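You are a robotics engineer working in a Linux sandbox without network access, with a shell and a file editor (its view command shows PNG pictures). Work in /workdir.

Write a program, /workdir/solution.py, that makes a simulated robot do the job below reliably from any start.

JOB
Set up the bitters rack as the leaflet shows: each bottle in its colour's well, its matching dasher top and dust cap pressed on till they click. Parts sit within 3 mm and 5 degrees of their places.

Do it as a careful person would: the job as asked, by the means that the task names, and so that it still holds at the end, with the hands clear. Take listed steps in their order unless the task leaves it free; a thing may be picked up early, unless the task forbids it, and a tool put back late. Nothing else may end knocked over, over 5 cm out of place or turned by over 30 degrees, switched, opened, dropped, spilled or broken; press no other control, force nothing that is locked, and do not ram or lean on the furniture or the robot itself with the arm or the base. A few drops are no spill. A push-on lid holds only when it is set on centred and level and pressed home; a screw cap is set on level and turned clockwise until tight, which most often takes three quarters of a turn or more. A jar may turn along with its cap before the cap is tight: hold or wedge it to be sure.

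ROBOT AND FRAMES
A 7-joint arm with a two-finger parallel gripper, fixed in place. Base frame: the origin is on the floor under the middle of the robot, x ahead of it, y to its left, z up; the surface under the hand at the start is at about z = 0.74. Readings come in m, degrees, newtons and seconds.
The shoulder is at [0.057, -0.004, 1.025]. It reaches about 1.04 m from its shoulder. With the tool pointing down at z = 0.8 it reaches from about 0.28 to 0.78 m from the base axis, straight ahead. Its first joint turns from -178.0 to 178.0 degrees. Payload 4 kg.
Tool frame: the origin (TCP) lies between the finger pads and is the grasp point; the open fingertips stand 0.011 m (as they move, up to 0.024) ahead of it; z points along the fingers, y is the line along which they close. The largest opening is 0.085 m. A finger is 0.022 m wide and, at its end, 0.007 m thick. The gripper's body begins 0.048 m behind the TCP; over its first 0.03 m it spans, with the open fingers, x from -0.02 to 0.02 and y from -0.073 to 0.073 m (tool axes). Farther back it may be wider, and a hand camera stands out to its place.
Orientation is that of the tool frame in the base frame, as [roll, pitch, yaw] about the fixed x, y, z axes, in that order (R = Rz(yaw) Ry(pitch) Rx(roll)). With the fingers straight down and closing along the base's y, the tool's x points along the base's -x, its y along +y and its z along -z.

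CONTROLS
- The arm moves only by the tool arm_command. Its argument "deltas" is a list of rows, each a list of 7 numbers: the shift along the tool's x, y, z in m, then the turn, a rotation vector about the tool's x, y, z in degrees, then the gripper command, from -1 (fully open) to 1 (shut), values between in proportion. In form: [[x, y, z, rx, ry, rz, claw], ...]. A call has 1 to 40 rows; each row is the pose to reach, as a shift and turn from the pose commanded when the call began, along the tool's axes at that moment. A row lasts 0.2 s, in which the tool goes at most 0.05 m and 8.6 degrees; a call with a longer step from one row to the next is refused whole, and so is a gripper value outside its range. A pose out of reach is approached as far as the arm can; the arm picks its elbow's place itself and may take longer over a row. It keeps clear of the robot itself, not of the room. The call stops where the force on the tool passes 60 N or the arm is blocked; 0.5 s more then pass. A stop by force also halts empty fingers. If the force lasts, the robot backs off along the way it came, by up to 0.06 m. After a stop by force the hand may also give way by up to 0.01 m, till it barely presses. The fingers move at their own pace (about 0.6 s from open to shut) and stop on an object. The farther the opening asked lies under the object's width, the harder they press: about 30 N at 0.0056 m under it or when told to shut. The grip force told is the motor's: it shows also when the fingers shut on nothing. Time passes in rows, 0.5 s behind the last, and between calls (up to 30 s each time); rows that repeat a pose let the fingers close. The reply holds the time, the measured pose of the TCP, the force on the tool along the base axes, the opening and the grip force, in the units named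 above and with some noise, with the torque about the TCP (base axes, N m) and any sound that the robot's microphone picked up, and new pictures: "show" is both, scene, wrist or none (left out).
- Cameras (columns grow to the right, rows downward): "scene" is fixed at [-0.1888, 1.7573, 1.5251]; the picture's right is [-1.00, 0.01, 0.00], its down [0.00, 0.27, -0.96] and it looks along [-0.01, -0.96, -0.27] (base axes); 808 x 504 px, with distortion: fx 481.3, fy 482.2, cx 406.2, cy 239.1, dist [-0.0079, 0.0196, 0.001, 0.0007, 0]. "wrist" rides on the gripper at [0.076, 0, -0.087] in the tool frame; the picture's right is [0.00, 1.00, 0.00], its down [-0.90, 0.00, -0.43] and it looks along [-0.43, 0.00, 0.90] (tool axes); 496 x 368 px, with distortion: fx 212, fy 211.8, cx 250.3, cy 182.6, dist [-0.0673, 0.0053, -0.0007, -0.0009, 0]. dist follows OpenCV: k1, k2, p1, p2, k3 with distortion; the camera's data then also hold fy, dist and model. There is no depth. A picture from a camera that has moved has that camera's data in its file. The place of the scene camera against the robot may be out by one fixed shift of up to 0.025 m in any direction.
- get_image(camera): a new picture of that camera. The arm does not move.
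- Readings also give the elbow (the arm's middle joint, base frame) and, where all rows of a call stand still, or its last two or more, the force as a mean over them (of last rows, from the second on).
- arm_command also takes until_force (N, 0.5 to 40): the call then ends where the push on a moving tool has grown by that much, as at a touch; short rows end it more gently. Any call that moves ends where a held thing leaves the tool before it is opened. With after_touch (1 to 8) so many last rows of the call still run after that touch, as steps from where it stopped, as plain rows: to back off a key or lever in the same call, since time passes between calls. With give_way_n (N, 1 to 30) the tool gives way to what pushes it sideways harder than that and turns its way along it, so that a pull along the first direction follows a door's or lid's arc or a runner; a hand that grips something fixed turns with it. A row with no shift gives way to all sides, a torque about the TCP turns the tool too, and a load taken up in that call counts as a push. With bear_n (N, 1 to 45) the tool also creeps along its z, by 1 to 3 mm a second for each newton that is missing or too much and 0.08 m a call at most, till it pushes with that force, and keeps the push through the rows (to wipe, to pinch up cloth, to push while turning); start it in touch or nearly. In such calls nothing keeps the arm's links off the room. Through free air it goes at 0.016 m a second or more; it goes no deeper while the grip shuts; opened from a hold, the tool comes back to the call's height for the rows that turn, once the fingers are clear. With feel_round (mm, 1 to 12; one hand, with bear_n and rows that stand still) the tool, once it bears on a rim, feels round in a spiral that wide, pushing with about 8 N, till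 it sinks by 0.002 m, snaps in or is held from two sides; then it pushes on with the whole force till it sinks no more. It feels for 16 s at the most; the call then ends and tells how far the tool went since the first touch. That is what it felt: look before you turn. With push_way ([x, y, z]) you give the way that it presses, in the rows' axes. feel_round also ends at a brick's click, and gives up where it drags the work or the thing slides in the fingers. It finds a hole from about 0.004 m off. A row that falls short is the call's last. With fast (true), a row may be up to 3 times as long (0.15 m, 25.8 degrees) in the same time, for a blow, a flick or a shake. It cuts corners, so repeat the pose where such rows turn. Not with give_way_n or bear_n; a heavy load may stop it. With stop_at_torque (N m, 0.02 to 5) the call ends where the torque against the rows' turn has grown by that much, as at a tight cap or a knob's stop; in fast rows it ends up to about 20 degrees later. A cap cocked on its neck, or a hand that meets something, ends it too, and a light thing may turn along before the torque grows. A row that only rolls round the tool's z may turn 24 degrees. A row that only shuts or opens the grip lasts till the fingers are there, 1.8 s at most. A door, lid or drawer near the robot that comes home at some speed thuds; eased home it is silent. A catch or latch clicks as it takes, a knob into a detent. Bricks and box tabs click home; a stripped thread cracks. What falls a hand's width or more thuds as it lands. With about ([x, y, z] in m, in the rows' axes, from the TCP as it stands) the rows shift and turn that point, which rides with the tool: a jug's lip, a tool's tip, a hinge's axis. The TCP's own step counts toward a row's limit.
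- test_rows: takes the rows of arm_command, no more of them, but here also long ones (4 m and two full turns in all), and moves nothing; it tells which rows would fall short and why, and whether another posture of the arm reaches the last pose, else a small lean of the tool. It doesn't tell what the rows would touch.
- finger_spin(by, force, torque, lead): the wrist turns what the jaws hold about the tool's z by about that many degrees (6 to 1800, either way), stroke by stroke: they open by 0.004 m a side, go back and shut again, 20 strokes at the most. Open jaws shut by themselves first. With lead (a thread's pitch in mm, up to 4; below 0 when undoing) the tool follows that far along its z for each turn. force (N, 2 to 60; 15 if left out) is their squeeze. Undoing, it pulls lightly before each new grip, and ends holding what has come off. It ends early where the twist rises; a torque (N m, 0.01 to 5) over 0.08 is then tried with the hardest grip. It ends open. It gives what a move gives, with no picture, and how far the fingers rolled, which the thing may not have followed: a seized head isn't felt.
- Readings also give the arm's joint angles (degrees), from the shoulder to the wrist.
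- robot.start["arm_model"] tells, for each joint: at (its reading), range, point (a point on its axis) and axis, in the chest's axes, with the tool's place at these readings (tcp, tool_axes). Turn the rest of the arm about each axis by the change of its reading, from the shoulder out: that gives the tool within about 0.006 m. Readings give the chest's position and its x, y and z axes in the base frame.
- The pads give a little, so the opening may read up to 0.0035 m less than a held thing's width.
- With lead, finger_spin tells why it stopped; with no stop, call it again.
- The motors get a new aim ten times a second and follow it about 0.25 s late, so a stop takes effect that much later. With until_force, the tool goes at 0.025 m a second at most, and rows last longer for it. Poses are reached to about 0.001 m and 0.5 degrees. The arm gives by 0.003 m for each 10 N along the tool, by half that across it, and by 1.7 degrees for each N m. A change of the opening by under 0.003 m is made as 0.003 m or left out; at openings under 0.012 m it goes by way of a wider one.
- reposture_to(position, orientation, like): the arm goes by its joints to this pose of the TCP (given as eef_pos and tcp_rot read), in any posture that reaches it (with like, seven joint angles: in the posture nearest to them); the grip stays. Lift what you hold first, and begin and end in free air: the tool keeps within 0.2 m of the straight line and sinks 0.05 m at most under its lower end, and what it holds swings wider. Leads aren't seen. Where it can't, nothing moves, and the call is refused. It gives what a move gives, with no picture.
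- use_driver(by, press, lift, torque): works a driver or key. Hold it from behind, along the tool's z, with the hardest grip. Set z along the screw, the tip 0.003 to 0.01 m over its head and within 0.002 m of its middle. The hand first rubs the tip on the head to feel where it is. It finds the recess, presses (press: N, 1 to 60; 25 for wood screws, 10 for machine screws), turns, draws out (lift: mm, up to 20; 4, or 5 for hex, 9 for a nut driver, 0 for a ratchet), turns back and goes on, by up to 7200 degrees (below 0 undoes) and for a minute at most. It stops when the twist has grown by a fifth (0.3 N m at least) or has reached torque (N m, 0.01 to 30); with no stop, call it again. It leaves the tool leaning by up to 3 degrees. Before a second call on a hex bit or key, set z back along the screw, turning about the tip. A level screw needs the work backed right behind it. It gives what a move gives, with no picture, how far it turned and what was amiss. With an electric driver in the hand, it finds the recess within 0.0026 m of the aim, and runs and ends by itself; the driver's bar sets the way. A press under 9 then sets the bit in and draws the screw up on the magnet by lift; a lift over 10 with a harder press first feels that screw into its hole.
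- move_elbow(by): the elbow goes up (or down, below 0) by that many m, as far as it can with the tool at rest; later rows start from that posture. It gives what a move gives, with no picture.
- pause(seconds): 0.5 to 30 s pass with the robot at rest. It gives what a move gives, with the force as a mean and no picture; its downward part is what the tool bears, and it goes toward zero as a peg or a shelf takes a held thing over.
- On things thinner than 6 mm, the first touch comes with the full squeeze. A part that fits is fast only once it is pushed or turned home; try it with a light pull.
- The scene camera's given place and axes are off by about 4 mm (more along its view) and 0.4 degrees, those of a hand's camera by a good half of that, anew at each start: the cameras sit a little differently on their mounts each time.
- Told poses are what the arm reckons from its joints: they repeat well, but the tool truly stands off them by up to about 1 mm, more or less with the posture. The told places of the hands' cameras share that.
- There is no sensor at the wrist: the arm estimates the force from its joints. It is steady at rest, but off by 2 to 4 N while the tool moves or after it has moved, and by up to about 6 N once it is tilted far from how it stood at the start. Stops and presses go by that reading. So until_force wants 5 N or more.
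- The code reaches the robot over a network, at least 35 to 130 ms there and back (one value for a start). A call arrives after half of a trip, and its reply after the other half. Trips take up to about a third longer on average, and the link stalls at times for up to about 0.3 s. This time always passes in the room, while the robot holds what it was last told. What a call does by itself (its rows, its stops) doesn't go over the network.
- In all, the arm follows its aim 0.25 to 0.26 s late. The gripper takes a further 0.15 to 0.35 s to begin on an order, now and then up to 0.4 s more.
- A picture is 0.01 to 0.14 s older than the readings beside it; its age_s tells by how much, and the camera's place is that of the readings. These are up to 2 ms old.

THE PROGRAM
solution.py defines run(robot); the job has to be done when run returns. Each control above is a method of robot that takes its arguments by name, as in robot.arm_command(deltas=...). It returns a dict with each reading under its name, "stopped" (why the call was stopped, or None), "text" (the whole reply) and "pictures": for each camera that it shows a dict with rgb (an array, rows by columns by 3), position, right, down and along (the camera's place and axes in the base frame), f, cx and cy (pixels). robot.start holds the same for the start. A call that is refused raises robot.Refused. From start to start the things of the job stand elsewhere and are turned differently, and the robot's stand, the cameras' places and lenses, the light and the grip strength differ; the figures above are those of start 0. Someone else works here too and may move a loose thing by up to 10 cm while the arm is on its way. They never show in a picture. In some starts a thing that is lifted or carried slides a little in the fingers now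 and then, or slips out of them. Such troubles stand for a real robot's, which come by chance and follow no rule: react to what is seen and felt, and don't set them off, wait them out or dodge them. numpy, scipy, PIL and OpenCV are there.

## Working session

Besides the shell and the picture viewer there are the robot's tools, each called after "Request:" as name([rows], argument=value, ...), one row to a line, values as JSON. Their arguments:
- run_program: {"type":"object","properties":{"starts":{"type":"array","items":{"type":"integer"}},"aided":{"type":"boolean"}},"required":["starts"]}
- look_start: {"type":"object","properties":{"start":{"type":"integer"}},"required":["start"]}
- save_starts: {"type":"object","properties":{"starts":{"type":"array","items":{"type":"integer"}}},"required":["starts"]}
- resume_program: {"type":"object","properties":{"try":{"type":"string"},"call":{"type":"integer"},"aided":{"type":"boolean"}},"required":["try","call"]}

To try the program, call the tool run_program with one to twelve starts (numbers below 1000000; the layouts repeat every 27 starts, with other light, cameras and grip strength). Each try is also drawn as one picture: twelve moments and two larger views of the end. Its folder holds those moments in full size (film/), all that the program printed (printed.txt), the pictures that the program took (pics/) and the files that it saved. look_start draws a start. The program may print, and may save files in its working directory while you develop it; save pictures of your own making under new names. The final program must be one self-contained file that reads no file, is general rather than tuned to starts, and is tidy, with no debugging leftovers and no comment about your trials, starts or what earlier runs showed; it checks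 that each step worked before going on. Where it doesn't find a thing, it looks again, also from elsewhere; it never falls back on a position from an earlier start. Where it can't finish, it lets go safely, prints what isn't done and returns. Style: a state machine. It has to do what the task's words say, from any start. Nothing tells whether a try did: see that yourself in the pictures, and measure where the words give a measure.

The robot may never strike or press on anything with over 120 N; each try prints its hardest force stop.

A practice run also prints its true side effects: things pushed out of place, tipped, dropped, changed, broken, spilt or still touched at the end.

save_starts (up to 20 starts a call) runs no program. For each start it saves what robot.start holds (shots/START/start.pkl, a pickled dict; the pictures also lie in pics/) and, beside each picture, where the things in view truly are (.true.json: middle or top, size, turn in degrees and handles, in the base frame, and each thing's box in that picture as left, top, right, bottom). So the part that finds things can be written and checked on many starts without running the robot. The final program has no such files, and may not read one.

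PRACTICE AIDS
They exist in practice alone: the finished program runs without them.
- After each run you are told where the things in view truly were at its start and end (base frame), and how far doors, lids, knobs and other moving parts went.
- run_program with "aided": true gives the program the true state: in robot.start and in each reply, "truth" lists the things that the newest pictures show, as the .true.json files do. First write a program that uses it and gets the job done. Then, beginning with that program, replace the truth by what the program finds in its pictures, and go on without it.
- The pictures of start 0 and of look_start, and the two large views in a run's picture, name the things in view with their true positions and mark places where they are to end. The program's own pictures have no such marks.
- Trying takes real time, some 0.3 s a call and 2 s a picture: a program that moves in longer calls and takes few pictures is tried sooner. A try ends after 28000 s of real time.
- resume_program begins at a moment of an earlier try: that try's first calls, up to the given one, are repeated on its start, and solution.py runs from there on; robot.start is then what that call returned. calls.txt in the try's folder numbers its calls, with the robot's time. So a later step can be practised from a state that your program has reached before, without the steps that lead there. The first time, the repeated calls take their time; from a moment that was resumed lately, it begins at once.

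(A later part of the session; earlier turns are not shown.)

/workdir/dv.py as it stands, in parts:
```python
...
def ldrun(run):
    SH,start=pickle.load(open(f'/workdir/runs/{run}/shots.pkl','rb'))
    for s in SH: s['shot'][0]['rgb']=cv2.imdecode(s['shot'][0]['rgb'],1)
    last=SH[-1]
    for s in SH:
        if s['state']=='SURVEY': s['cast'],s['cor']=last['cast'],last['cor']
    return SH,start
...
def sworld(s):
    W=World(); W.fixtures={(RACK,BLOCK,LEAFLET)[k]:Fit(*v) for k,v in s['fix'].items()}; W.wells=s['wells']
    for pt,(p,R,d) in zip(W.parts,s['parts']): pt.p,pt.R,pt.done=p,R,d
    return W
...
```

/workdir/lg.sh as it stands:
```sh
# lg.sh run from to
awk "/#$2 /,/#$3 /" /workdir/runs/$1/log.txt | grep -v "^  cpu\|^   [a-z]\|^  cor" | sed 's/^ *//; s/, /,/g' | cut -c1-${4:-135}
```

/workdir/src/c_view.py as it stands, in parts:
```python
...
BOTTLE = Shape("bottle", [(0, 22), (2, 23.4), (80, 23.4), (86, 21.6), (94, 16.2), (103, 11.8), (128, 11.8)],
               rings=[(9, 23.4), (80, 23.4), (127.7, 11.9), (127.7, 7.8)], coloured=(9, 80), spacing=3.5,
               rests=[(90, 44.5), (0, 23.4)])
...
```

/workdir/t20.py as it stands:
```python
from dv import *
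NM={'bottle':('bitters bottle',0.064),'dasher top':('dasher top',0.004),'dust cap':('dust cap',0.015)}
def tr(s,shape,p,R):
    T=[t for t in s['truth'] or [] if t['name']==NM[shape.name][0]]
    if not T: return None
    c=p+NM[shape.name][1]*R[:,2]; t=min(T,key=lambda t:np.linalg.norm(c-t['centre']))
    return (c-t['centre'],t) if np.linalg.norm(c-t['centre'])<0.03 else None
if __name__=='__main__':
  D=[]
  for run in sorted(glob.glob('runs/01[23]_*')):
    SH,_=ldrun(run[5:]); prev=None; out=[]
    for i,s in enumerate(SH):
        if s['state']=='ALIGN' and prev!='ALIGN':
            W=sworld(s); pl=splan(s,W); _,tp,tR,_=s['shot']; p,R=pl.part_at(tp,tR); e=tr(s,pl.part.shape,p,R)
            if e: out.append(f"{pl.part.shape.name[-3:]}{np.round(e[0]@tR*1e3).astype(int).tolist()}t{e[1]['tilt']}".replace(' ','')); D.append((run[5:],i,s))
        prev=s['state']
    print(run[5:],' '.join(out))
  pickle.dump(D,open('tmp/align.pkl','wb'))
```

```bash
cd /workdir && cat > t30.py <<'EOF'
from t20 import *
import re,collections
C=collections.Counter()
for run in sorted(glob.glob(sys.argv[1])):
    SH,_=ldrun(run[5:]); st=None; ev=collections.defaultdict(list)
    for l in open(run+'/log.txt'):
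        if l[0].isupper(): st=l.strip().split(' ',1)
        elif 'snap' in l: ev[st[1]].append(st[0])
    W=sworld(SH[-1])
    for pt in W.parts:
        if pt.shape is BOTTLE or not pt.done: continue
        z=[t[1]['centre'][2] for s in SH[-2:] if (t:=tr(s,pt.shape,pt.p,pt.R))]
        C[pt.shape.name,tuple(ev[str(pt)]),z[-1] if z else None]+=1
for k,v in sorted(C.items(),key=str): print(k,v)
EOF
python3 t30.py 'runs/01[78]_*'; sh lg.sh 018_start22 305 322 170| sed 's/ F\[.*\] q/ q/'; sh lg.sh 018_start25 216 220 170| sed 's/ F\[.*\] q/ q/';  sh lg.sh 018_start8 30 42 170| sed 's/ F\[.*\] q/ q/'; grep "plan orange d" runs/018_start8/log.txt
```

```text
('dasher top', ('PRESS',), 0.888) 89
('dust cap', ('PRESS',), 0.905) 72
('dust cap', ('RELEASE',), 0.906) 17
#305 t602.4 p[0.6464,-0.4887,0.7975] w0.0155 q[-36,63,2,50,8,48,-27]  
CARRY yellow dust cap
#306 t604.7 p[0.646,-0.4884,0.9803] w0.0155 q[-36,56,2,31,6,74,-24]  
#307 t607.3 p[0.6756,-0.1229,0.9807] w0.0155 q[-5,35,1,72,14,58,-46]  
#308 t608.3 p[0.6757,-0.1233,0.9804] w0.0155 q[-5,36,1,72,14,58,-46]  
ALIGN yellow dust cap
#309 t609.2 p[0.6758,-0.1231,0.9741] w0.0155 q[-5,36,1,73,14,57,-46]  
#310 t610.0 p[0.6759,-0.1231,0.9744] w0.0155 q[-5,36,1,73,14,57,-46]  
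shot 60
fit dust cap d[0.5,0.5,0.1] a1.6 e0.56 m0.23 err[0.2,1.0,-1.0] tilt 1.6/0
fit dust cap d[8.3,-7.8,0.3] a11.9 e0.61 m0.63 err[6.1,-5.1,-1.1] tilt 11.8/0
grip True err[1.9,-0.9,-17.4] tilt 11.8/0
fit dasher top d[-0.0,1.3,0.0] a0.0 e0.62 m0.89 err[-1.0,0.8,0.0] tilt 0.0/0
CARRY yellow dust cap
#311 t611.5 p[0.6758,-0.1233,0.9978] w0.0155 q[-5,35,1,70,14,60,-45]  
#312 t612.7 p[0.68,-0.1257,0.9969] w0.0155 q[-10,43,-2,52,7,79,-37]  
ALIGN yellow dust cap
#313 t613.6 p[0.6799,-0.1257,0.9917] w0.0155 q[-10,43,-2,53,7,78,-37]  
#314 t614.4 p[0.68,-0.1257,0.992] w0.0155 q[-10,43,-2,53,7,78,-37]  
shot 61
fit dust cap d[-4.6,2.8,0.8] a15.9 e0.37 m0.49 err[-2.0,1.9,-17.5] tilt 15.9/12
fit dust cap d[-8.6,8.6,-5.9] a24.3 e0.40 m0.84 err[-5.0,5.7,-24.9] tilt 24.3/12
grip True err[-2.3,3.2,-17.3] tilt 24.3/12
fit dasher top d[1.2,-0.4,0.0] a0.0 e0.54 m0.41 err[0.2,0.2,0.0] tilt 0.0/0
CARRY yellow dust cap
#315 t615.9 p[0.68,-0.126,0.9993] w0.0155 q[-10,43,-2,52,7,79,-37]  
#316 t618.4 p[0.6709,-0.1167,0.9946] w0.0155 q[0,30,0,86,32,44,-61]  
#317 t619.4 p[0.671,-0.117,0.9948] w0.0155 q[0,30,0,86,32,44,-61]  
ALIGN yellow dust cap
#318 t620.4 p[0.671,-0.117,0.9885] w0.0155 q[0,30,0,86,32,44,-61]  
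#319 t621.1 p[0.671,-0.117,0.9886] w0.0155 q[0,30,0,86,32,44,-61]  
shot 62
fit dust cap d[1.1,-1.2,9.2] a0.1 e0.53 m0.32 err[4.1,-3.8,-7.9] tilt 0.2/12
fit dust cap d[-5.4,5.3,14.5] a2.1 e0.65 m0.48 err[-2.0,2.4,-2.5] tilt 2.2/12
grip True err[0.7,-0.2,2.8] tilt 0.1/12
fit dasher top d[-0.3,-0.9,0.0] a0.0 e0.60 m0.67 err[-0.3,-0.6,0.0] tilt 0.0/0
#320 t622.6 p[0.6726,-0.1205,0.969] w0.0155 q[0,31,1,88,33,41,-63]  
#321 t623.4 p[0.6727,-0.1204,0.9693] w0.0155 q[0,31,1,88,33,41,-63]  
shot 63
fit dust cap d[-3.3,2.3,-3.0] a2.3 e0.62 m0.33 err[-2.3,2.5,-0.5] tilt 2.2/12
fit dust cap d[1.9,-2.0,-1.5] a12.7 e0.67 m0.70 err[-0.1,0.6,0.7] tilt 12.7/12
grip True err[0.6,0.1,3.5] tilt 12.7/12
fit dasher top d[0.0,0.0,0.0] a0.0 e0.00 m0.00 err[-0.3,-0.5,0.0] tilt 0.0/0
LOSE yellow dasher top [0.681,-0.127,0.884]
SET_DOWN yellow dust cap
#322 t624.8 p[0.6725,-0.1204,0.9748] w0.0155 q[0,31,1,87,32,42,-62]  
#216 t469.5 p[0.6679,-0.1584,0.9769] w0.0256 q[-44,55,-2,102,75,-83,-21]  
#217 t470.5 p[0.6681,-0.1582,0.9768] w0.0256 q[-44,55,-2,102,75,-83,-21]  
ALIGN purple dasher top
#218 t471.7 p[0.668,-0.1584,0.9467] w0.0256 q[-44,59,-2,102,75,-83,-19]  
#219 t472.5 p[0.6679,-0.1582,0.9465] w0.0256 q[-44,59,-2,102,75,-83,-18]  
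shot 44
fit dasher top d[0.2,0.1,-1.5] a0.5 e0.60 m0.54 err[0.1,0.5,-1.1] tilt 0.4/0
fit dasher top d[3.3,2.1,-4.5] a1.9 e0.60 m0.58 err[3.1,2.5,-4.2] tilt 1.8/0
grip True err[-0.6,0.1,-0.3] tilt 0.1/0
fit bottle d[0.0,0.0,0.0] a0.0 e0.00 m0.00 err[-0.2,-0.3,0.0] tilt 0.0/0
LOSE purple bottle [0.681,-0.15,0.75]
SET_DOWN purple dasher top
#220 t474.5 p[0.6682,-0.1582,0.9767] w0.0256 q[-44,55,-2,102,75,-82,-22]  
#30 t83.0 p[0.5597,-0.0219,0.918] w0.0196 q[-5,32,0,88,-4,59,75]  
shot 11
observe True d[-0.5,0.3,0.0] a1.1 err[-0.4,0.8,0.9] tilt 66.0/67
#31 t87.2 p[0.5593,-0.0218,0.8071] w0.0196 q[-6,41,-1,96,-5,42,75]  
#32 t88.0 p[0.5592,-0.0218,0.8071] w0.0196 q[-6,41,-1,96,-5,42,75]  
shot 12
observe True d[-0.0,-0.4,0.0] a0.3 err[-0.4,0.5,0.9] tilt 66.0/67
GRASP orange dasher top
#33 t91.6 p[0.5596,-0.0219,0.7963] w0.0196 q[-6,42,-1,96,-5,41,75]  
#34 t93.5 p[0.559,-0.0218,0.7801] w0.0196 q[-6,44,-2,96,-4,39,75] STOP:6: the force on the tool changed by 
RECOVER orange dasher top
LOSE orange dasher top [0.559,-0.022,0.78]
#35 t95.6 p[0.5593,-0.022,0.7804] w0.0196 q[-6,44,-1,96,-4,39,75]  
CHOOSE 
SEARCH 
#36 t97.6 p[0.5599,-0.0219,0.9187] w0.0196 q[-6,32,-2,88,-3,59,73]  
#37 t99.5 p[0.5599,-0.0219,0.9185] w0.0851 q[-6,32,-2,88,-3,59,73]  
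#38 t100.3 p[0.5599,-0.0219,0.9185] w0.0851 q[-6,32,-2,88,-3,59,73]  
shot 13
CHOOSE 
plan orange dasher top cost 5.9 beta 70 w 0.015 open 0.023 spot [0.44,0.28,0.754]
APPROACH orange dasher top
#39 t109.5 p[0.56,-0.0219,0.9185] w0.0229 q[-6,32,-2,88,-3,59,73]  
#40 t111.0 p[0.5589,-0.0172,0.9178] w0.0229 q[-3,31,2,90,-5,58,60]  
#41 t111.8 p[0.5589,-0.0173,0.9178] w0.0229 q[-3,31,2,90,-5,58,60]  
shot 14
observe True d[-0.3,-1.0,-1.3] a24.0 err[-0.2,0.4,-2.0] tilt 90.0/77
CHOOSE 
plan yellow bottle cost 0.1 beta 0 w 0.0236 open 0.048 spot None
APPROACH yellow bottle
#42 t118.2 p[0.5589,-0.0173,0.9178] w0.048 q[-3,31,2,90,-5,58,60]  
  plan orange dasher top cost 6.6 beta 70 w 0.015 open 0.020 spot [0.44, 0.28, 0.754]
  plan orange dasher top cost 5.9 beta 70 w 0.015 open 0.023 spot [0.44, 0.28, 0.754]
  plan orange dasher top cost 8.5 beta 120 w 0.015 open 0.023 spot [0.46, 0.24, 0.753]
```

```bash
cd /workdir; ls; wc -l src/*.py devlog.py; ls runs | tail -5
```

```text
an7.py
ba.py
ba2.py
devlog.py
dv.py
e1.py
e2.py
e3.py
e4.py
e5.py
e6.py
e7.py
e8.py
ed.py
explib.py
fit0.py
geo.py
lay.py
lay2.py
lg.sh
mk.sh
pics
q.py
q2.py
runs
sh_al.py
sh_ap.py
shots
show.py
showp.py
solution.py
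src
start0
t1.py
t10.py
t11.py
t12.py
t2.py
t20.py
t21.py
t22.py
t23.py
t24.py
t25.py
t26.py
t27.py
t28.py
t29.py
t3.py
t30.py
t4.py
t5.py
t6.py
t7.py
t8.py
t9.py
tmp
  197 src/a_base.py
   49 src/b_hand.py
  329 src/c_view.py
  381 src/d_world.py
  298 src/e_plan.py
  461 src/f_job.py
   81 devlog.py
 1796 total
018_start23
018_start24
018_start25
018_start26
018_start8
```

```bash
cd /workdir; cat src/a_base.py src/b_hand.py
```

```text
"""Sets up the bitters rack: bottles into their wells, then dasher tops, then dust caps.

Everything is found with the wrist camera, by fitting outlines of the known parts to its
pictures. Grasps and paths are checked against a model of what was found.
"""
import copy
import itertools
from dataclasses import dataclass, replace
from enum import Enum, auto

import cv2
import numpy as np
from scipy.optimize import linear_sum_assignment
from scipy.spatial.transform import Rotation

# ---------------------------------------------------------------------------- geometry

UP = np.array([0.0, 0.0, 1.0])


def unit(v):
    v = np.asarray(v, float)
    return v / (np.linalg.norm(v, axis=-1, keepdims=True) + 1e-12)


def turn(axis, degrees):
    """Rotation matrices about a coordinate axis (0, 1 or 2), one for each angle."""
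    a = np.radians(np.asarray(degrees, float))
    i, j = (axis + 1) % 3, (axis + 2) % 3
    R = np.zeros(a.shape + (3, 3))
    R[..., axis, axis] = 1
    R[..., i, i] = R[..., j, j] = np.cos(a)
    R[..., j, i] = np.sin(a)
    R[..., i, j] = -np.sin(a)
    return R


def heading(degrees):
    """Level unit vectors."""
    return turn(2, degrees)[..., 0]


def bearing(v):
    return np.degrees(np.arctan2(v[..., 1], v[..., 0]))


def wrap(degrees):
    return (degrees + 180) % 360 - 180


def angle_between(a, b):
    return np.degrees(np.arccos(np.clip(np.sum(unit(a) * unit(b), -1), -1, 1)))


def frame_along(axis, toward=(1.0, 0.013, 0.007)):
    """A rotation whose z is the axis and whose x lies on the side of `toward`."""
    z = unit(axis)
    y = unit(np.cross(z, toward))
    return np.stack([np.cross(y, z), y, z], -1)


def tool_frame(yaw, lean):
    """Fingers down, then swung by `lean` toward `yaw`, the side on which the camera is."""
    return turn(2, yaw) @ turn(1, -np.asarray(lean)) @ np.diag([1.0, -1.0, -1.0])


def transposed(R):
    return np.swapaxes(R, -1, -2)


def rotated(R, v):
    return (R @ np.asarray(v, float)[..., None])[..., 0]


def rotation_vector(R):
    return Rotation.from_matrix(R).as_rotvec(degrees=True)


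# ---------------------------------------------------------------------------- the arm

FULL_OPENING = 0.085


class Kinematics:
    """The arm as three links with a spherical wrist; solved with the elbow on top."""

    def __init__(self, start):
        model = start["arm_model"]
        points, axes = np.array(model["point"]), np.array(model["axis"])
        self.shoulder = np.array(start["chest position"]) + [*points[0, :2], points[1, 2]]
        self.upper = abs((points[3] - points[1]) @ axes[2])
        self.fore = abs((points[5] - points[3]) @ axes[4])
        self.hand = abs((np.array(model["tcp"]) - points[5]) @ axes[6])
        self.low, self.high = np.array(model["range"]).T
        self.low[1] = -6.0  # farther back the elbow meets the robot's mast

    def forward(self, q):
        """Returns the TCP, the tool's axes, the elbow and the wrist."""
        R = turn(2, q[..., 0]) @ turn(1, q[..., 1])
        elbow = self.shoulder + self.upper * R[..., 2]
        R = R @ turn(2, -q[..., 2]) @ turn(1, q[..., 3])
        wrist = elbow + self.fore * R[..., 2]
        R = R @ turn(2, -q[..., 4]) @ turn(1, q[..., 5]) @ turn(2, 180 - q[..., 6])
        return wrist + self.hand * R[..., 2], R, elbow, wrist

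    def inverse(self, p, R):
        """Returns joint angles for each pose, and how many degrees they keep from a limit."""
        d = p - self.hand * R[..., 2] - self.shoulder
        span = np.linalg.norm(d, axis=-1)
        cosine = (span ** 2 - self.upper ** 2 - self.fore ** 2) / (2 * self.upper * self.fore)
        bend = np.arccos(np.clip(cosine, -1, 1))
        inner = np.arctan2(self.fore * np.sin(bend), self.upper + self.fore * np.cos(bend))
        q1, q2, q4 = bearing(d), angle_between(d, UP) - np.degrees(inner), np.degrees(bend)
        W = transposed(turn(2, q1) @ turn(1, q2 + q4)) @ R
        q5, q6 = -bearing(W[..., 2]), angle_between(W[..., 2], UP)
        flip = np.abs(q5) > 90
        q5, q6 = np.where(flip, wrap(q5 + 180), q5), np.where(flip, -q6, q6)
        rest = transposed(turn(2, -q5) @ turn(1, q6)) @ W
        q = np.stack([q1, q2, 0 * q1, q4, q5, q6, wrap(180 - bearing(rest[..., 0]))], -1)
        slack = np.minimum(q - self.low, self.high - q).min(-1)
        return q, np.minimum(slack, q4 - 12)

    def radial(self, p):
        """The level direction from the shoulder to p."""
        return unit((p - self.shoulder) * [1, 1, 0])


class Slip(Exception):
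    """The held part has left the fingers."""


class Arm:
    """Moves of the tool in the base frame, with the newest readings."""

    def __init__(self, robot):
        self.robot = robot
        self.kin = Kinematics(robot.start)
        self.opening = FULL_OPENING
        self.holding = self.clicked = False
        self.read(robot.start)

    def read(self, reply, aim=None):
        """Takes in a reply. `aim` is the pose that was commanded; it is kept if the tool got there."""
        self.reply = reply
        self.p = np.array(reply["eef_pos"], float)
        self.R = Rotation.from_euler("xyz", reply["tcp_rot"], degrees=True).as_matrix()
        self.q = np.array(reply["joint angles"], float)
        self.width = reply["width"]
        self.stopped = reply.get("stopped")
        self.clicked |= "snap" in str(reply.get("heard"))
        reached = (aim is not None and not self.stopped and np.linalg.norm(aim[0] - self.p) < 0.0015
                   and np.linalg.norm(rotation_vector(aim[1].T @ self.R)) < 0.7)
        self.aim_p, self.aim_R = aim if reached else (self.p, self.R)
        if self.holding and self.width < 0.003:
            raise Slip

    def send(self, points, frames, **options):
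        """Runs one row for each pose, at the present opening."""
        claw = np.clip(1 - 2 * self.opening / FULL_OPENING, -1, 1)
        points, frames = np.array(points), np.array(frames)
        rows = np.c_[(points - self.aim_p) @ self.aim_R, rotation_vector(self.aim_R.T @ frames),
                     np.full(len(points), claw)]
        self.read(self.robot.arm_command(deltas=rows.tolist(), **options), (points[-1], frames[-1]))

    def stay(self, **options):
        self.send([self.aim_p], [self.aim_R], **options)

    def grip(self, opening):
        if opening != self.opening or abs(self.width - opening) > 0.004:
            self.opening = opening
            self.stay()

    def pause(self, seconds):
        self.read(self.robot.pause(seconds=seconds), (self.aim_p, self.aim_R))

    def line(self, p, R=None, pace=0.04, rest=1, **options):
        """Goes straight to a pose, `pace` metres a row, and stays there for `rest` rows."""
        spin = np.zeros(3) if R is None else rotation_vector(self.aim_R.T @ R)
        count = int(max(np.linalg.norm(p - self.aim_p) / pace, np.linalg.norm(spin) / 7)) + 1
        share = np.r_[np.linspace(0, 1, count + 1)[1:], np.ones(rest)][:, None]
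        points = self.aim_p + share * (p - self.aim_p)
        frames = self.aim_R @ Rotation.from_rotvec(share * spin, degrees=True).as_matrix()
        for first in range(0, len(share), 40):
            self.send(points[first:first + 40], frames[first:first + 40], **options)
            if self.stopped:
                return

    def swing(self, q):
        """Goes to a posture by the joints; tells whether the robot took the order."""
        p, R = self.kin.forward(q)[:2]
        angles = Rotation.from_matrix(R).as_euler("xyz", degrees=True)
        try:
            reply = self.robot.reposture_to(position=p.tolist(), orientation=angles.tolist(), like=q.tolist())
        except self.robot.Refused:
            return False
        self.read(reply, (p, R))
        return True

# ---------------------------------------------------------------------------- the hand's shape

CAMERA_AT = np.array([0.0758, 0.0, -0.0867])
CAMERA_AXES = np.array([[0, 1, 0], [-0.903, 0, -0.4297], [-0.4297, 0, 0.903]]).T


def fingertip_reach(opening):
    """How far the fingertips stand ahead of the TCP."""
    return np.sqrt(0.0575 ** 2 - (opening / 2 - 0.0057) ** 2) - 0.033


def slab(half_width, corners, spacing):
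    """Points on a prism: a polygon in the tool's y and z, drawn out along x."""
    corners = np.array(corners, float)
    rim = np.vstack([np.linspace(a, b, int(np.linalg.norm(b - a) / spacing) + 1, endpoint=False)
                     for a, b in zip(corners, np.roll(corners, -1, 0))])
    across = np.linspace(-half_width, half_width, int(2 * half_width / spacing) + 2)
    return np.array([[x, y, z] for x in across for y, z in rim])


def hand_solids(opening):
    """The links of both fingers and the palm, as clouds of points in the tool frame."""
    y, tip = opening / 2, fingertip_reach(opening)
    knuckle = np.array([y + 0.0075, tip - 0.0445])
    root = np.array([0.0132, -0.0775])
    side = unit((knuckle - root)[::-1] * [1, -1])
    finger = [
        slab(0.011, [(y, tip), (y + 0.007, tip), (y + 0.014, tip - 0.025), (y + 0.014, tip - 0.04),
                     (y, tip - 0.04)], 0.008),
        slab(0.0135, [(y + 0.014, tip - 0.038), (y + 0.03, tip - 0.047), (y + 0.031, tip - 0.055),
                      (0.069, -0.066 - 0.5 * y), (0.035, -0.09), knuckle], 0.014),
        slab(0.0195, [knuckle + [-0.004, 0.005], knuckle + 0.006 * side + [0, 0.004],
                      root + 0.006 * side, root - 0.006 * side], 0.02)]
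    palm = slab(0.0375, [(-0.03, -0.064), (0.03, -0.064), (0.04, -0.09), (-0.04, -0.09)], 0.02)
    return finger + [cloud * [1, -1, 1] for cloud in finger] + [palm]


def hand_body(opening):
    """Points on the hand and its camera, and the room that each should have."""
    camera = slab(0.033, [(-0.045, -0.075), (0.045, -0.075), (0.045, -0.125), (-0.045, -0.125)], 0.02)
    clouds = hand_solids(opening) + [camera + [0.063, 0, 0]]
    room = [0, 0.002, 0.002, 0, 0.002, 0.002, 0.004, 0.008]
    return np.vstack(clouds), np.repeat(room, [len(cloud) for cloud in clouds])


def lowest_point(p, R, points):
    """How low some points of the tool lie at each pose."""
    return p[..., 2] + (R[..., 2, :] @ points.T).min(-1)
```

```bash
cd /workdir; cat src/c_view.py
```

```text
# ---------------------------------------------------------------------------- pictures

COLOURS = ("purple", "yellow", "green", "orange")
WOOD_CHROMA = np.array([0.25, -0.39])  # the table's log(red / green) and log(blue / green)


def ramp(value, zero, one):
    return np.clip((value - zero) / (one - zero), 0, 1)


def chroma(rgb):
    """Log colour ratios and brightness of a picture."""
    soft = cv2.GaussianBlur(rgb.astype(np.float32), (0, 0), 0.7)
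    log = np.log(soft + 4)
    return log[..., ::2] - log[..., 1:2], soft.max(-1)


def colour_cast(pictures):
    """The camera's tint, taken from the table, which fills most of the bright pixels."""
    ratios, bright = chroma(np.vstack([picture["rgb"] for picture in pictures]))
    wood = (bright > np.percentile(bright, 70)) & (ratios[..., 0] - ratios[..., 1] > 0.25)
    return (np.median(ratios[wood], 0) - WOOD_CHROMA).astype(np.float32)


def material_maps(rgb, cast):
    """For each material, how much each pixel looks like it (0 to 1)."""
    ratios, bright = chroma(rgb)
    u, v = np.moveaxis(ratios - cast, -1, 0)
    level = bright / np.percentile(bright, 85)
    dim, lit = ramp(level, 0.55, 0.2), ramp(bright, 8, 16)
    maps = {
        "purple": ramp(v, -0.2, 0.1) * ramp(u, 0.17, 0.3) * lit,
        "yellow": ramp(v + 0.25 * dim, -0.6, -1.0) * ramp(u + 0.1 * v, 0.52, 0.4) * lit,
        "green": ramp(u, 0.08, -0.14) * ramp(v, -0.2, -0.35) * lit,
        "orange": ramp(v + 0.15 * dim, -0.5, -0.75) * ramp(u + 0.1 * v - 0.15 * dim, 0.38, 0.55) * lit,
        "white": ramp(u - v, 0.48, 0.36) * ramp(level, 0.3, 0.5),
        "brown": ramp(u + 0.6 * v, 0.06, 0.16) * ramp(level, 0.85, 0.7)}
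    maps["wood"] = (ramp(np.abs(u + 0.6 * v), 0.14, 0.07) * ramp(np.abs(v + 0.48), 0.26, 0.18)
                    * ramp(level, 0.3, 0.5))
    return maps


def edge_map(rgb):
    """The colour gradient's tensor (xx, xy, yy), relative to the brightness nearby."""
    image = cv2.GaussianBlur(rgb.astype(np.float32), (0, 0), 0.6)
    scale = 8 * (cv2.GaussianBlur(image.mean(-1), (0, 0), 4) + 25)[..., None]
    gx, gy = (cv2.Sobel(image, -1, dx, 1 - dx) / scale for dx in (1, 0))
    return np.stack([(gx * gx).sum(-1), (gx * gy).sum(-1), (gy * gy).sum(-1)], -1)


def sample(image, pixels, method=cv2.INTER_LINEAR):
    if not pixels.size:
        return np.zeros(pixels.shape[:-1] + image.shape[2:])
    flat = pixels.reshape(-1, pixels.shape[-2], 2).astype(np.float32)
    return cv2.remap(image, flat, None, method).reshape(pixels.shape[:-1] + image.shape[2:])


def mounted(correction):
    """The camera's place and axes in the tool frame, given a shift (m) and a turn (degrees)."""
    spin = Rotation.from_rotvec(correction[..., 3:], degrees=True).as_matrix()
    return CAMERA_AT + correction[..., :3], spin @ CAMERA_AXES


class View:
    """A picture of the wrist camera, prepared for fitting."""

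    def __init__(self, shot, cast, correction):
        picture, self.tool_p, self.tool_R, self.opening = shot
        self.focal = np.array([picture["f"], picture.get("fy", picture["f"])], np.float32)
        self.centre = np.array([picture["cx"], picture["cy"]], np.float32)
        self.distortion = [float(k) for k in picture.get("dist", np.zeros(5))]
        self.maps = material_maps(picture["rgb"], cast)
        self.edges = edge_map(picture["rgb"])
        self.mount(correction)

    def mount(self, correction):
        at, axes = mounted(correction)
        self.eye, self.axes = self.tool_p + self.tool_R @ at, self.tool_R @ axes
        self.open = np.zeros(self.edges.shape[:2], np.float32)
        self.open[3:-3, 3:-3] = 1
        for cloud in hand_solids(self.opening):
            self.cover(cloud @ self.tool_R.T + self.tool_p)

    def cover(self, points):
        """Marks what a convex solid hides."""
        local = (points - self.eye) @ self.axes
        local = local[np.hypot(local[:, 0], local[:, 1]) < 2.0 * local[:, 2]]
        if len(local):
            cv2.fillConvexPoly(self.open, cv2.convexHull(np.int32(self.pixels(local).round())), 0)

    def pixels(self, local):
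        """Projects points given in the camera's frame."""
        depth = np.maximum(local[..., 2], 0.48 * np.hypot(local[..., 0], local[..., 1]) + 1e-6)
        x, y = local[..., 0] / depth, local[..., 1] / depth
        k1, k2, p1, p2, k3 = self.distortion
        r2 = x * x + y * y
        grow = 1 + r2 * (k1 + r2 * (k2 + r2 * k3)) + 2 * (p1 * y + p2 * x)
        return np.stack([x * grow + p2 * r2, y * grow + p1 * r2], -1) * self.focal + self.centre

    def project(self, points):
        return self.pixels((points - self.eye) @ self.axes)

    def sees(self, points):
        return sample(self.open, self.project(points)) > 0.99

    def ray(self, pixel):
        flat = (pixel - self.centre) / self.focal
        for _ in range(12):
            flat = flat + (pixel - self.pixels(np.r_[flat, 1])) / self.focal
        return self.axes @ np.r_[flat, 1]

    def spots(self, colour):
        """The ray to each patch of a colour, with the patch's area at unit distance."""
        patch = (self.maps[colour] * self.open > 0.5).astype(np.uint8)
        _, _, stats, middles = cv2.connectedComponentsWithStats(patch)
        return [(self.ray(middle), area / self.focal.prod())
                for middle, area in zip(middles[1:], stats[1:, cv2.CC_STAT_AREA]) if area >= 10]


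# ---------------------------------------------------------------------------- fitting

TERM_WEIGHTS = np.array([1.0, 0.3])  # of edges and of material, in a fit's score


@dataclass
class Sketch:
    """What a thing should look like in one view, as points in the thing's own frame."""
    view: View
    edges: np.ndarray
    tangents: np.ndarray
    edge_weights: np.ndarray
    material: str
    probes: np.ndarray
    probe_weights: np.ndarray  # above 0 where the material should show, below 0 where not
    seen: np.ndarray  # the shares of the edges and of the material that nothing hides

    def terms(self, p, R, camera=None):
        """How well the edges and the material agree with the picture, for many poses."""
        eye, axes = camera or (self.view.eye, self.view.axes)
        origin = rotated(transposed(axes), p - eye)[:, None].astype(np.float32)
        spin = (transposed(R) @ axes).astype(np.float32)
        local = self.edges @ spin + origin
        pixels = self.view.pixels(local)
        step = self.view.pixels(local + 1e-3 * self.tangents @ spin) - pixels
        tx, ty = step[..., 0], step[..., 1]
        xx, xy, yy = np.moveaxis(sample(self.view.edges, pixels, cv2.INTER_CUBIC), -1, 0)
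        across = ((xx - yy) * (ty * ty - tx * tx) - 4 * xy * tx * ty) / (tx * tx + ty * ty + 1e-9)
        sharp = np.sqrt(np.maximum(across, 0))
        shown = sample(self.view.maps[self.material], self.view.pixels(self.probes @ spin + origin))
        return np.stack([(sharp / (sharp + 0.15)) @ self.edge_weights, shown @ self.probe_weights], -1)


def sketch(view, p, R, edges, tangents, material, probes, inside, hidden=None):
    """Makes a sketch from those points that the view shows; None if they are too few."""
    def visible(points):
        world = points @ R.T + p
        return view.sees(world) & (True if hidden is None else ~hidden(world, view.eye))

    length = np.linalg.norm(np.cross(tangents @ R.T, unit(edges @ R.T + p - view.eye)), axis=1)
    on, probed = visible(edges), visible(probes)
    seen = np.array([length[on].sum() / length.sum(), probed[inside].sum() / (inside.sum() + 5)])
    if seen[0] < 0.15:
        return None
    inside = inside[probed]
    weights = np.where(inside, 1 / max(inside.sum(), 1), -1 / max((~inside).sum(), 1))
    return Sketch(view, np.float32(edges[on]), np.float32(tangents[on]), length[on] / length[on].sum(),
                  material, np.float32(probes[probed]), weights, seen)


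def climb(score, start, spread, rounds=10, count=80):
    """Maximises a function of many rows at once, by the cross-entropy method."""
    random = np.random.default_rng(0)
    mean, root = np.array(start, float), np.diag(np.array(spread, float))
    for _ in range(rounds):
        half = random.standard_normal((count // 2, len(mean))) @ root.T
        trials = mean + np.vstack([half, -half])
        best = trials[np.argsort(-score(trials))[:count // 6]]
        scatter = (best - mean).T @ (best - mean) / len(best)
        root = np.linalg.cholesky(0.3 * root @ root.T + 0.7 * scatter + 1e-16 * np.eye(len(mean)))
        mean = best.mean(0)
    return mean


def freedoms(shifts=(), turns=()):
    """Rows of shift (m) and turn (degrees): the ways in which a pose is in doubt, and how much."""
    return np.array([np.r_[v, 0, 0, 0] for v in shifts] + [np.r_[0, 0, 0, v] for v in turns], float)


def level_freedoms(shift, yaw=None):
    return freedoms(shift * np.eye(3)[:2], [] if yaw is None else [yaw * UP])


def displaced(p, R, moves, pivot=None):
    spin = Rotation.from_rotvec(moves[..., 3:], degrees=True).as_matrix()
    pivot = p if pivot is None else pivot
    return pivot + spin @ (p - pivot) + moves[..., :3], spin @ R


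@dataclass
class Fit:
    p: np.ndarray
    R: np.ndarray
    edges: float = 0.0
    material: float = 0.0

    @property
    def score(self):
        return TERM_WEIGHTS @ [self.edges, self.material]

    @property
    def good(self):
        """Enough to believe in a part at a new place."""
        return self.edges > 0.25 and self.material > 0.25 and self.score > 0.4

    @property
    def tracked(self):
        """Enough to believe in a part where it is expected."""
        return self.edges > 0.42 or (self.score > 0.33 and self.material > 0.08)


def refine(model, views, p, R, moves, material, hidden=None, pivot=None, pull=0.0, passes=(1.0, 0.3), rounds=8):
    """Fits a model's pose to the views; `pull` draws it toward the pose given."""
    def pose(x):
        return displaced(p, R, x @ moves, pivot)

    def terms(x):
        poses = pose(x)
        return sum(s.seen * s.terms(*poses) for s in sketches) / (sum(s.seen for s in sketches) + [0, 0.03])

    def score(x):
        return terms(x) @ TERM_WEIGHTS - pull * np.log1p(x * x).sum(1)

    offset = np.zeros(len(moves))
    for spread in passes:
        sketches = [s for s in (model.sketch(view, *pose(offset), material, hidden) for view in views) if s]
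        if not sketches:
            return Fit(p, R)
        offset = climb(score, offset, [spread] * len(moves), rounds, 30 * len(moves))
    return Fit(*pose(offset), *terms(offset[None])[0])


def circle(centre, radius, count):
    """Points and tangents of a level circle."""
    angles = np.arange(count) * 360 / count
    return np.asarray(centre) + radius * heading(angles), heading(angles + 90)


def segment(a, b, count):
    a, b = np.array(a, float), np.array(b, float)
    return a + np.linspace(0.04, 0.96, count)[:, None] * (b - a), np.tile(unit(b - a), (count, 1))


def joined(curves):
    return tuple(np.vstack(column) for column in zip(*curves))


class Shape:
    """A part that is round about its z, which points up once the part is in its place."""

    def __init__(self, name, profile, rings, coloured, spacing, rests):
        self.name, self.coloured, self.spacing = name, np.array(coloured) / 1e3, spacing / 1e3
        self.rests = [(rise, height / 1e3) for rise, height in rests]
        self.heights, self.radii = np.array(profile, float).T / 1e3
        self.low, self.high, self.girth = self.heights[0], self.heights[-1], self.radii.max()
        self.extent = np.hypot(self.heights, self.radii).max()
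        self.rings = joined([circle([0, 0, h / 1e3], r / 1e3, int(6.3 * r / spacing) + 6) for h, r in rings])

    def radius(self, h):
        return np.interp(h, self.heights, self.radii, left=0, right=0)

    def surface(self, p, R):
        """Points all over the part, at a pose."""
        rings = [circle(h * UP, r, 12)[0] for h, r in zip(self.heights, self.radii)]
        return np.vstack(rings) @ R.T + p

    def distance(self, local):
        """From points to the part, taken as a stack of cylinders."""
        r, h = np.hypot(local[..., :1], local[..., 1:2]), local[..., 2:]
        tall = np.diff(self.heights) > 1e-4
        low, high = self.heights[:-1][tall], self.heights[1:][tall]
        out, past = r - np.maximum(self.radii[:-1], self.radii[1:])[tall], np.maximum(low - h, h - high)
        return (np.hypot(np.maximum(out, 0), np.maximum(past, 0)) + np.minimum(np.maximum(out, past), 0)).min(-1)

    def first_hit(self, points, eye):
        """Where the sight lines through points enter the part: how far past the point, and how high."""
        share = np.linspace(-1, 0.6, 100)
        ahead = (0.6 * share ** 3 + 0.4 * share) * (self.high - self.low)
        walk = points[:, None] + ahead[:, None] * unit(points - eye)[:, None]
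        within = np.hypot(walk[..., 0], walk[..., 1]) < self.radius(walk[..., 2]) - 2e-4
        first, hit = within.argmax(1), within.any(1)
        return np.where(hit, ahead[first], np.inf), np.where(hit, walk[np.arange(len(points)), first, 2], np.inf)

    def outline(self, eye):
        """The silhouette and the rings that are visible from a point."""
        h = np.arange(self.low + self.spacing / 2, self.high, self.spacing)
        r, slope = self.radius(h), (self.radius(h + 1e-4) - self.radius(h - 1e-4)) / 2e-4
        cosine = (r + slope * (eye[2] - h)) / (np.hypot(eye[0], eye[1]) + 1e-9)
        h, r, slope, cosine = (a[np.abs(cosine) < 1] for a in (h, r, slope, cosine))
        curves = [self.rings]
        for side in (-1, 1):
            out = heading(bearing(eye) + side * np.degrees(np.arccos(cosine)))
            curves.append((r[:, None] * out + h[:, None] * UP, unit(slope[:, None] * out + UP)))
        points, tangents = joined(curves)
        visible = self.first_hit(points, eye)[0] > -1e-3
        return points[visible], tangents[visible]

    def sketch(self, view, p, R, colour, hidden=None):
        eye = (view.eye - p) @ R
        edges, tangents = self.outline(eye)
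        rim = np.abs(edges[:, 2] - self.coloured.mean()) < np.ptp(self.coloured) / 2 + 1e-4
        across = unit(np.cross(tangents[rim], edges[rim] - eye)) * np.linalg.norm(eye) / view.focal[0]
        probes = np.vstack([edges[rim][i::2] + side * gap * across[i::2]
                            for i, gap in enumerate((1.5, 3.5)) for side in (-1, 1)])
        height = self.first_hit(probes, eye)[1]
        inside = (height >= self.coloured[0]) & (height <= self.coloured[1])
        return sketch(view, p, R, edges, tangents, colour, probes, inside, hidden)


# Profiles and rings are (height, radius) in mm. Rests are the ways in which a part stays on a level
# surface: the rise of its axis in degrees, and the height of its colour's middle in mm.
BOTTLE = Shape("bottle", [(0, 22), (2, 23.4), (80, 23.4), (86, 21.6), (94, 16.2), (103, 11.8), (128, 11.8)],
               rings=[(9, 23.4), (80, 23.4), (127.7, 11.9), (127.7, 7.8)], coloured=(9, 80), spacing=3.5,
               rests=[(90, 44.5), (0, 23.4)])
TOP = Shape("dasher top", [(-22, 6), (-18, 7.5), (-6.01, 7.5), (-6, 13), (6, 13), (6.01, 4), (20, 4), (30, 2.5)],
            rings=[(-22, 6), (-6, 7.5), (-6, 13), (6, 13), (6, 4), (30, 2.5)], coloured=(-6, 6), spacing=1.8,
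            rests=[(0, 13), (24, 14.3), (-23, 14.3)])
CAP = Shape("dust cap", [(0, 8), (26, 8), (28.5, 6.5), (30, 3)],
            rings=[(0, 8), (0, 5), (27, 7.5)], coloured=(0, 30), spacing=1.8, rests=[(90, 15), (0, 8)])
```

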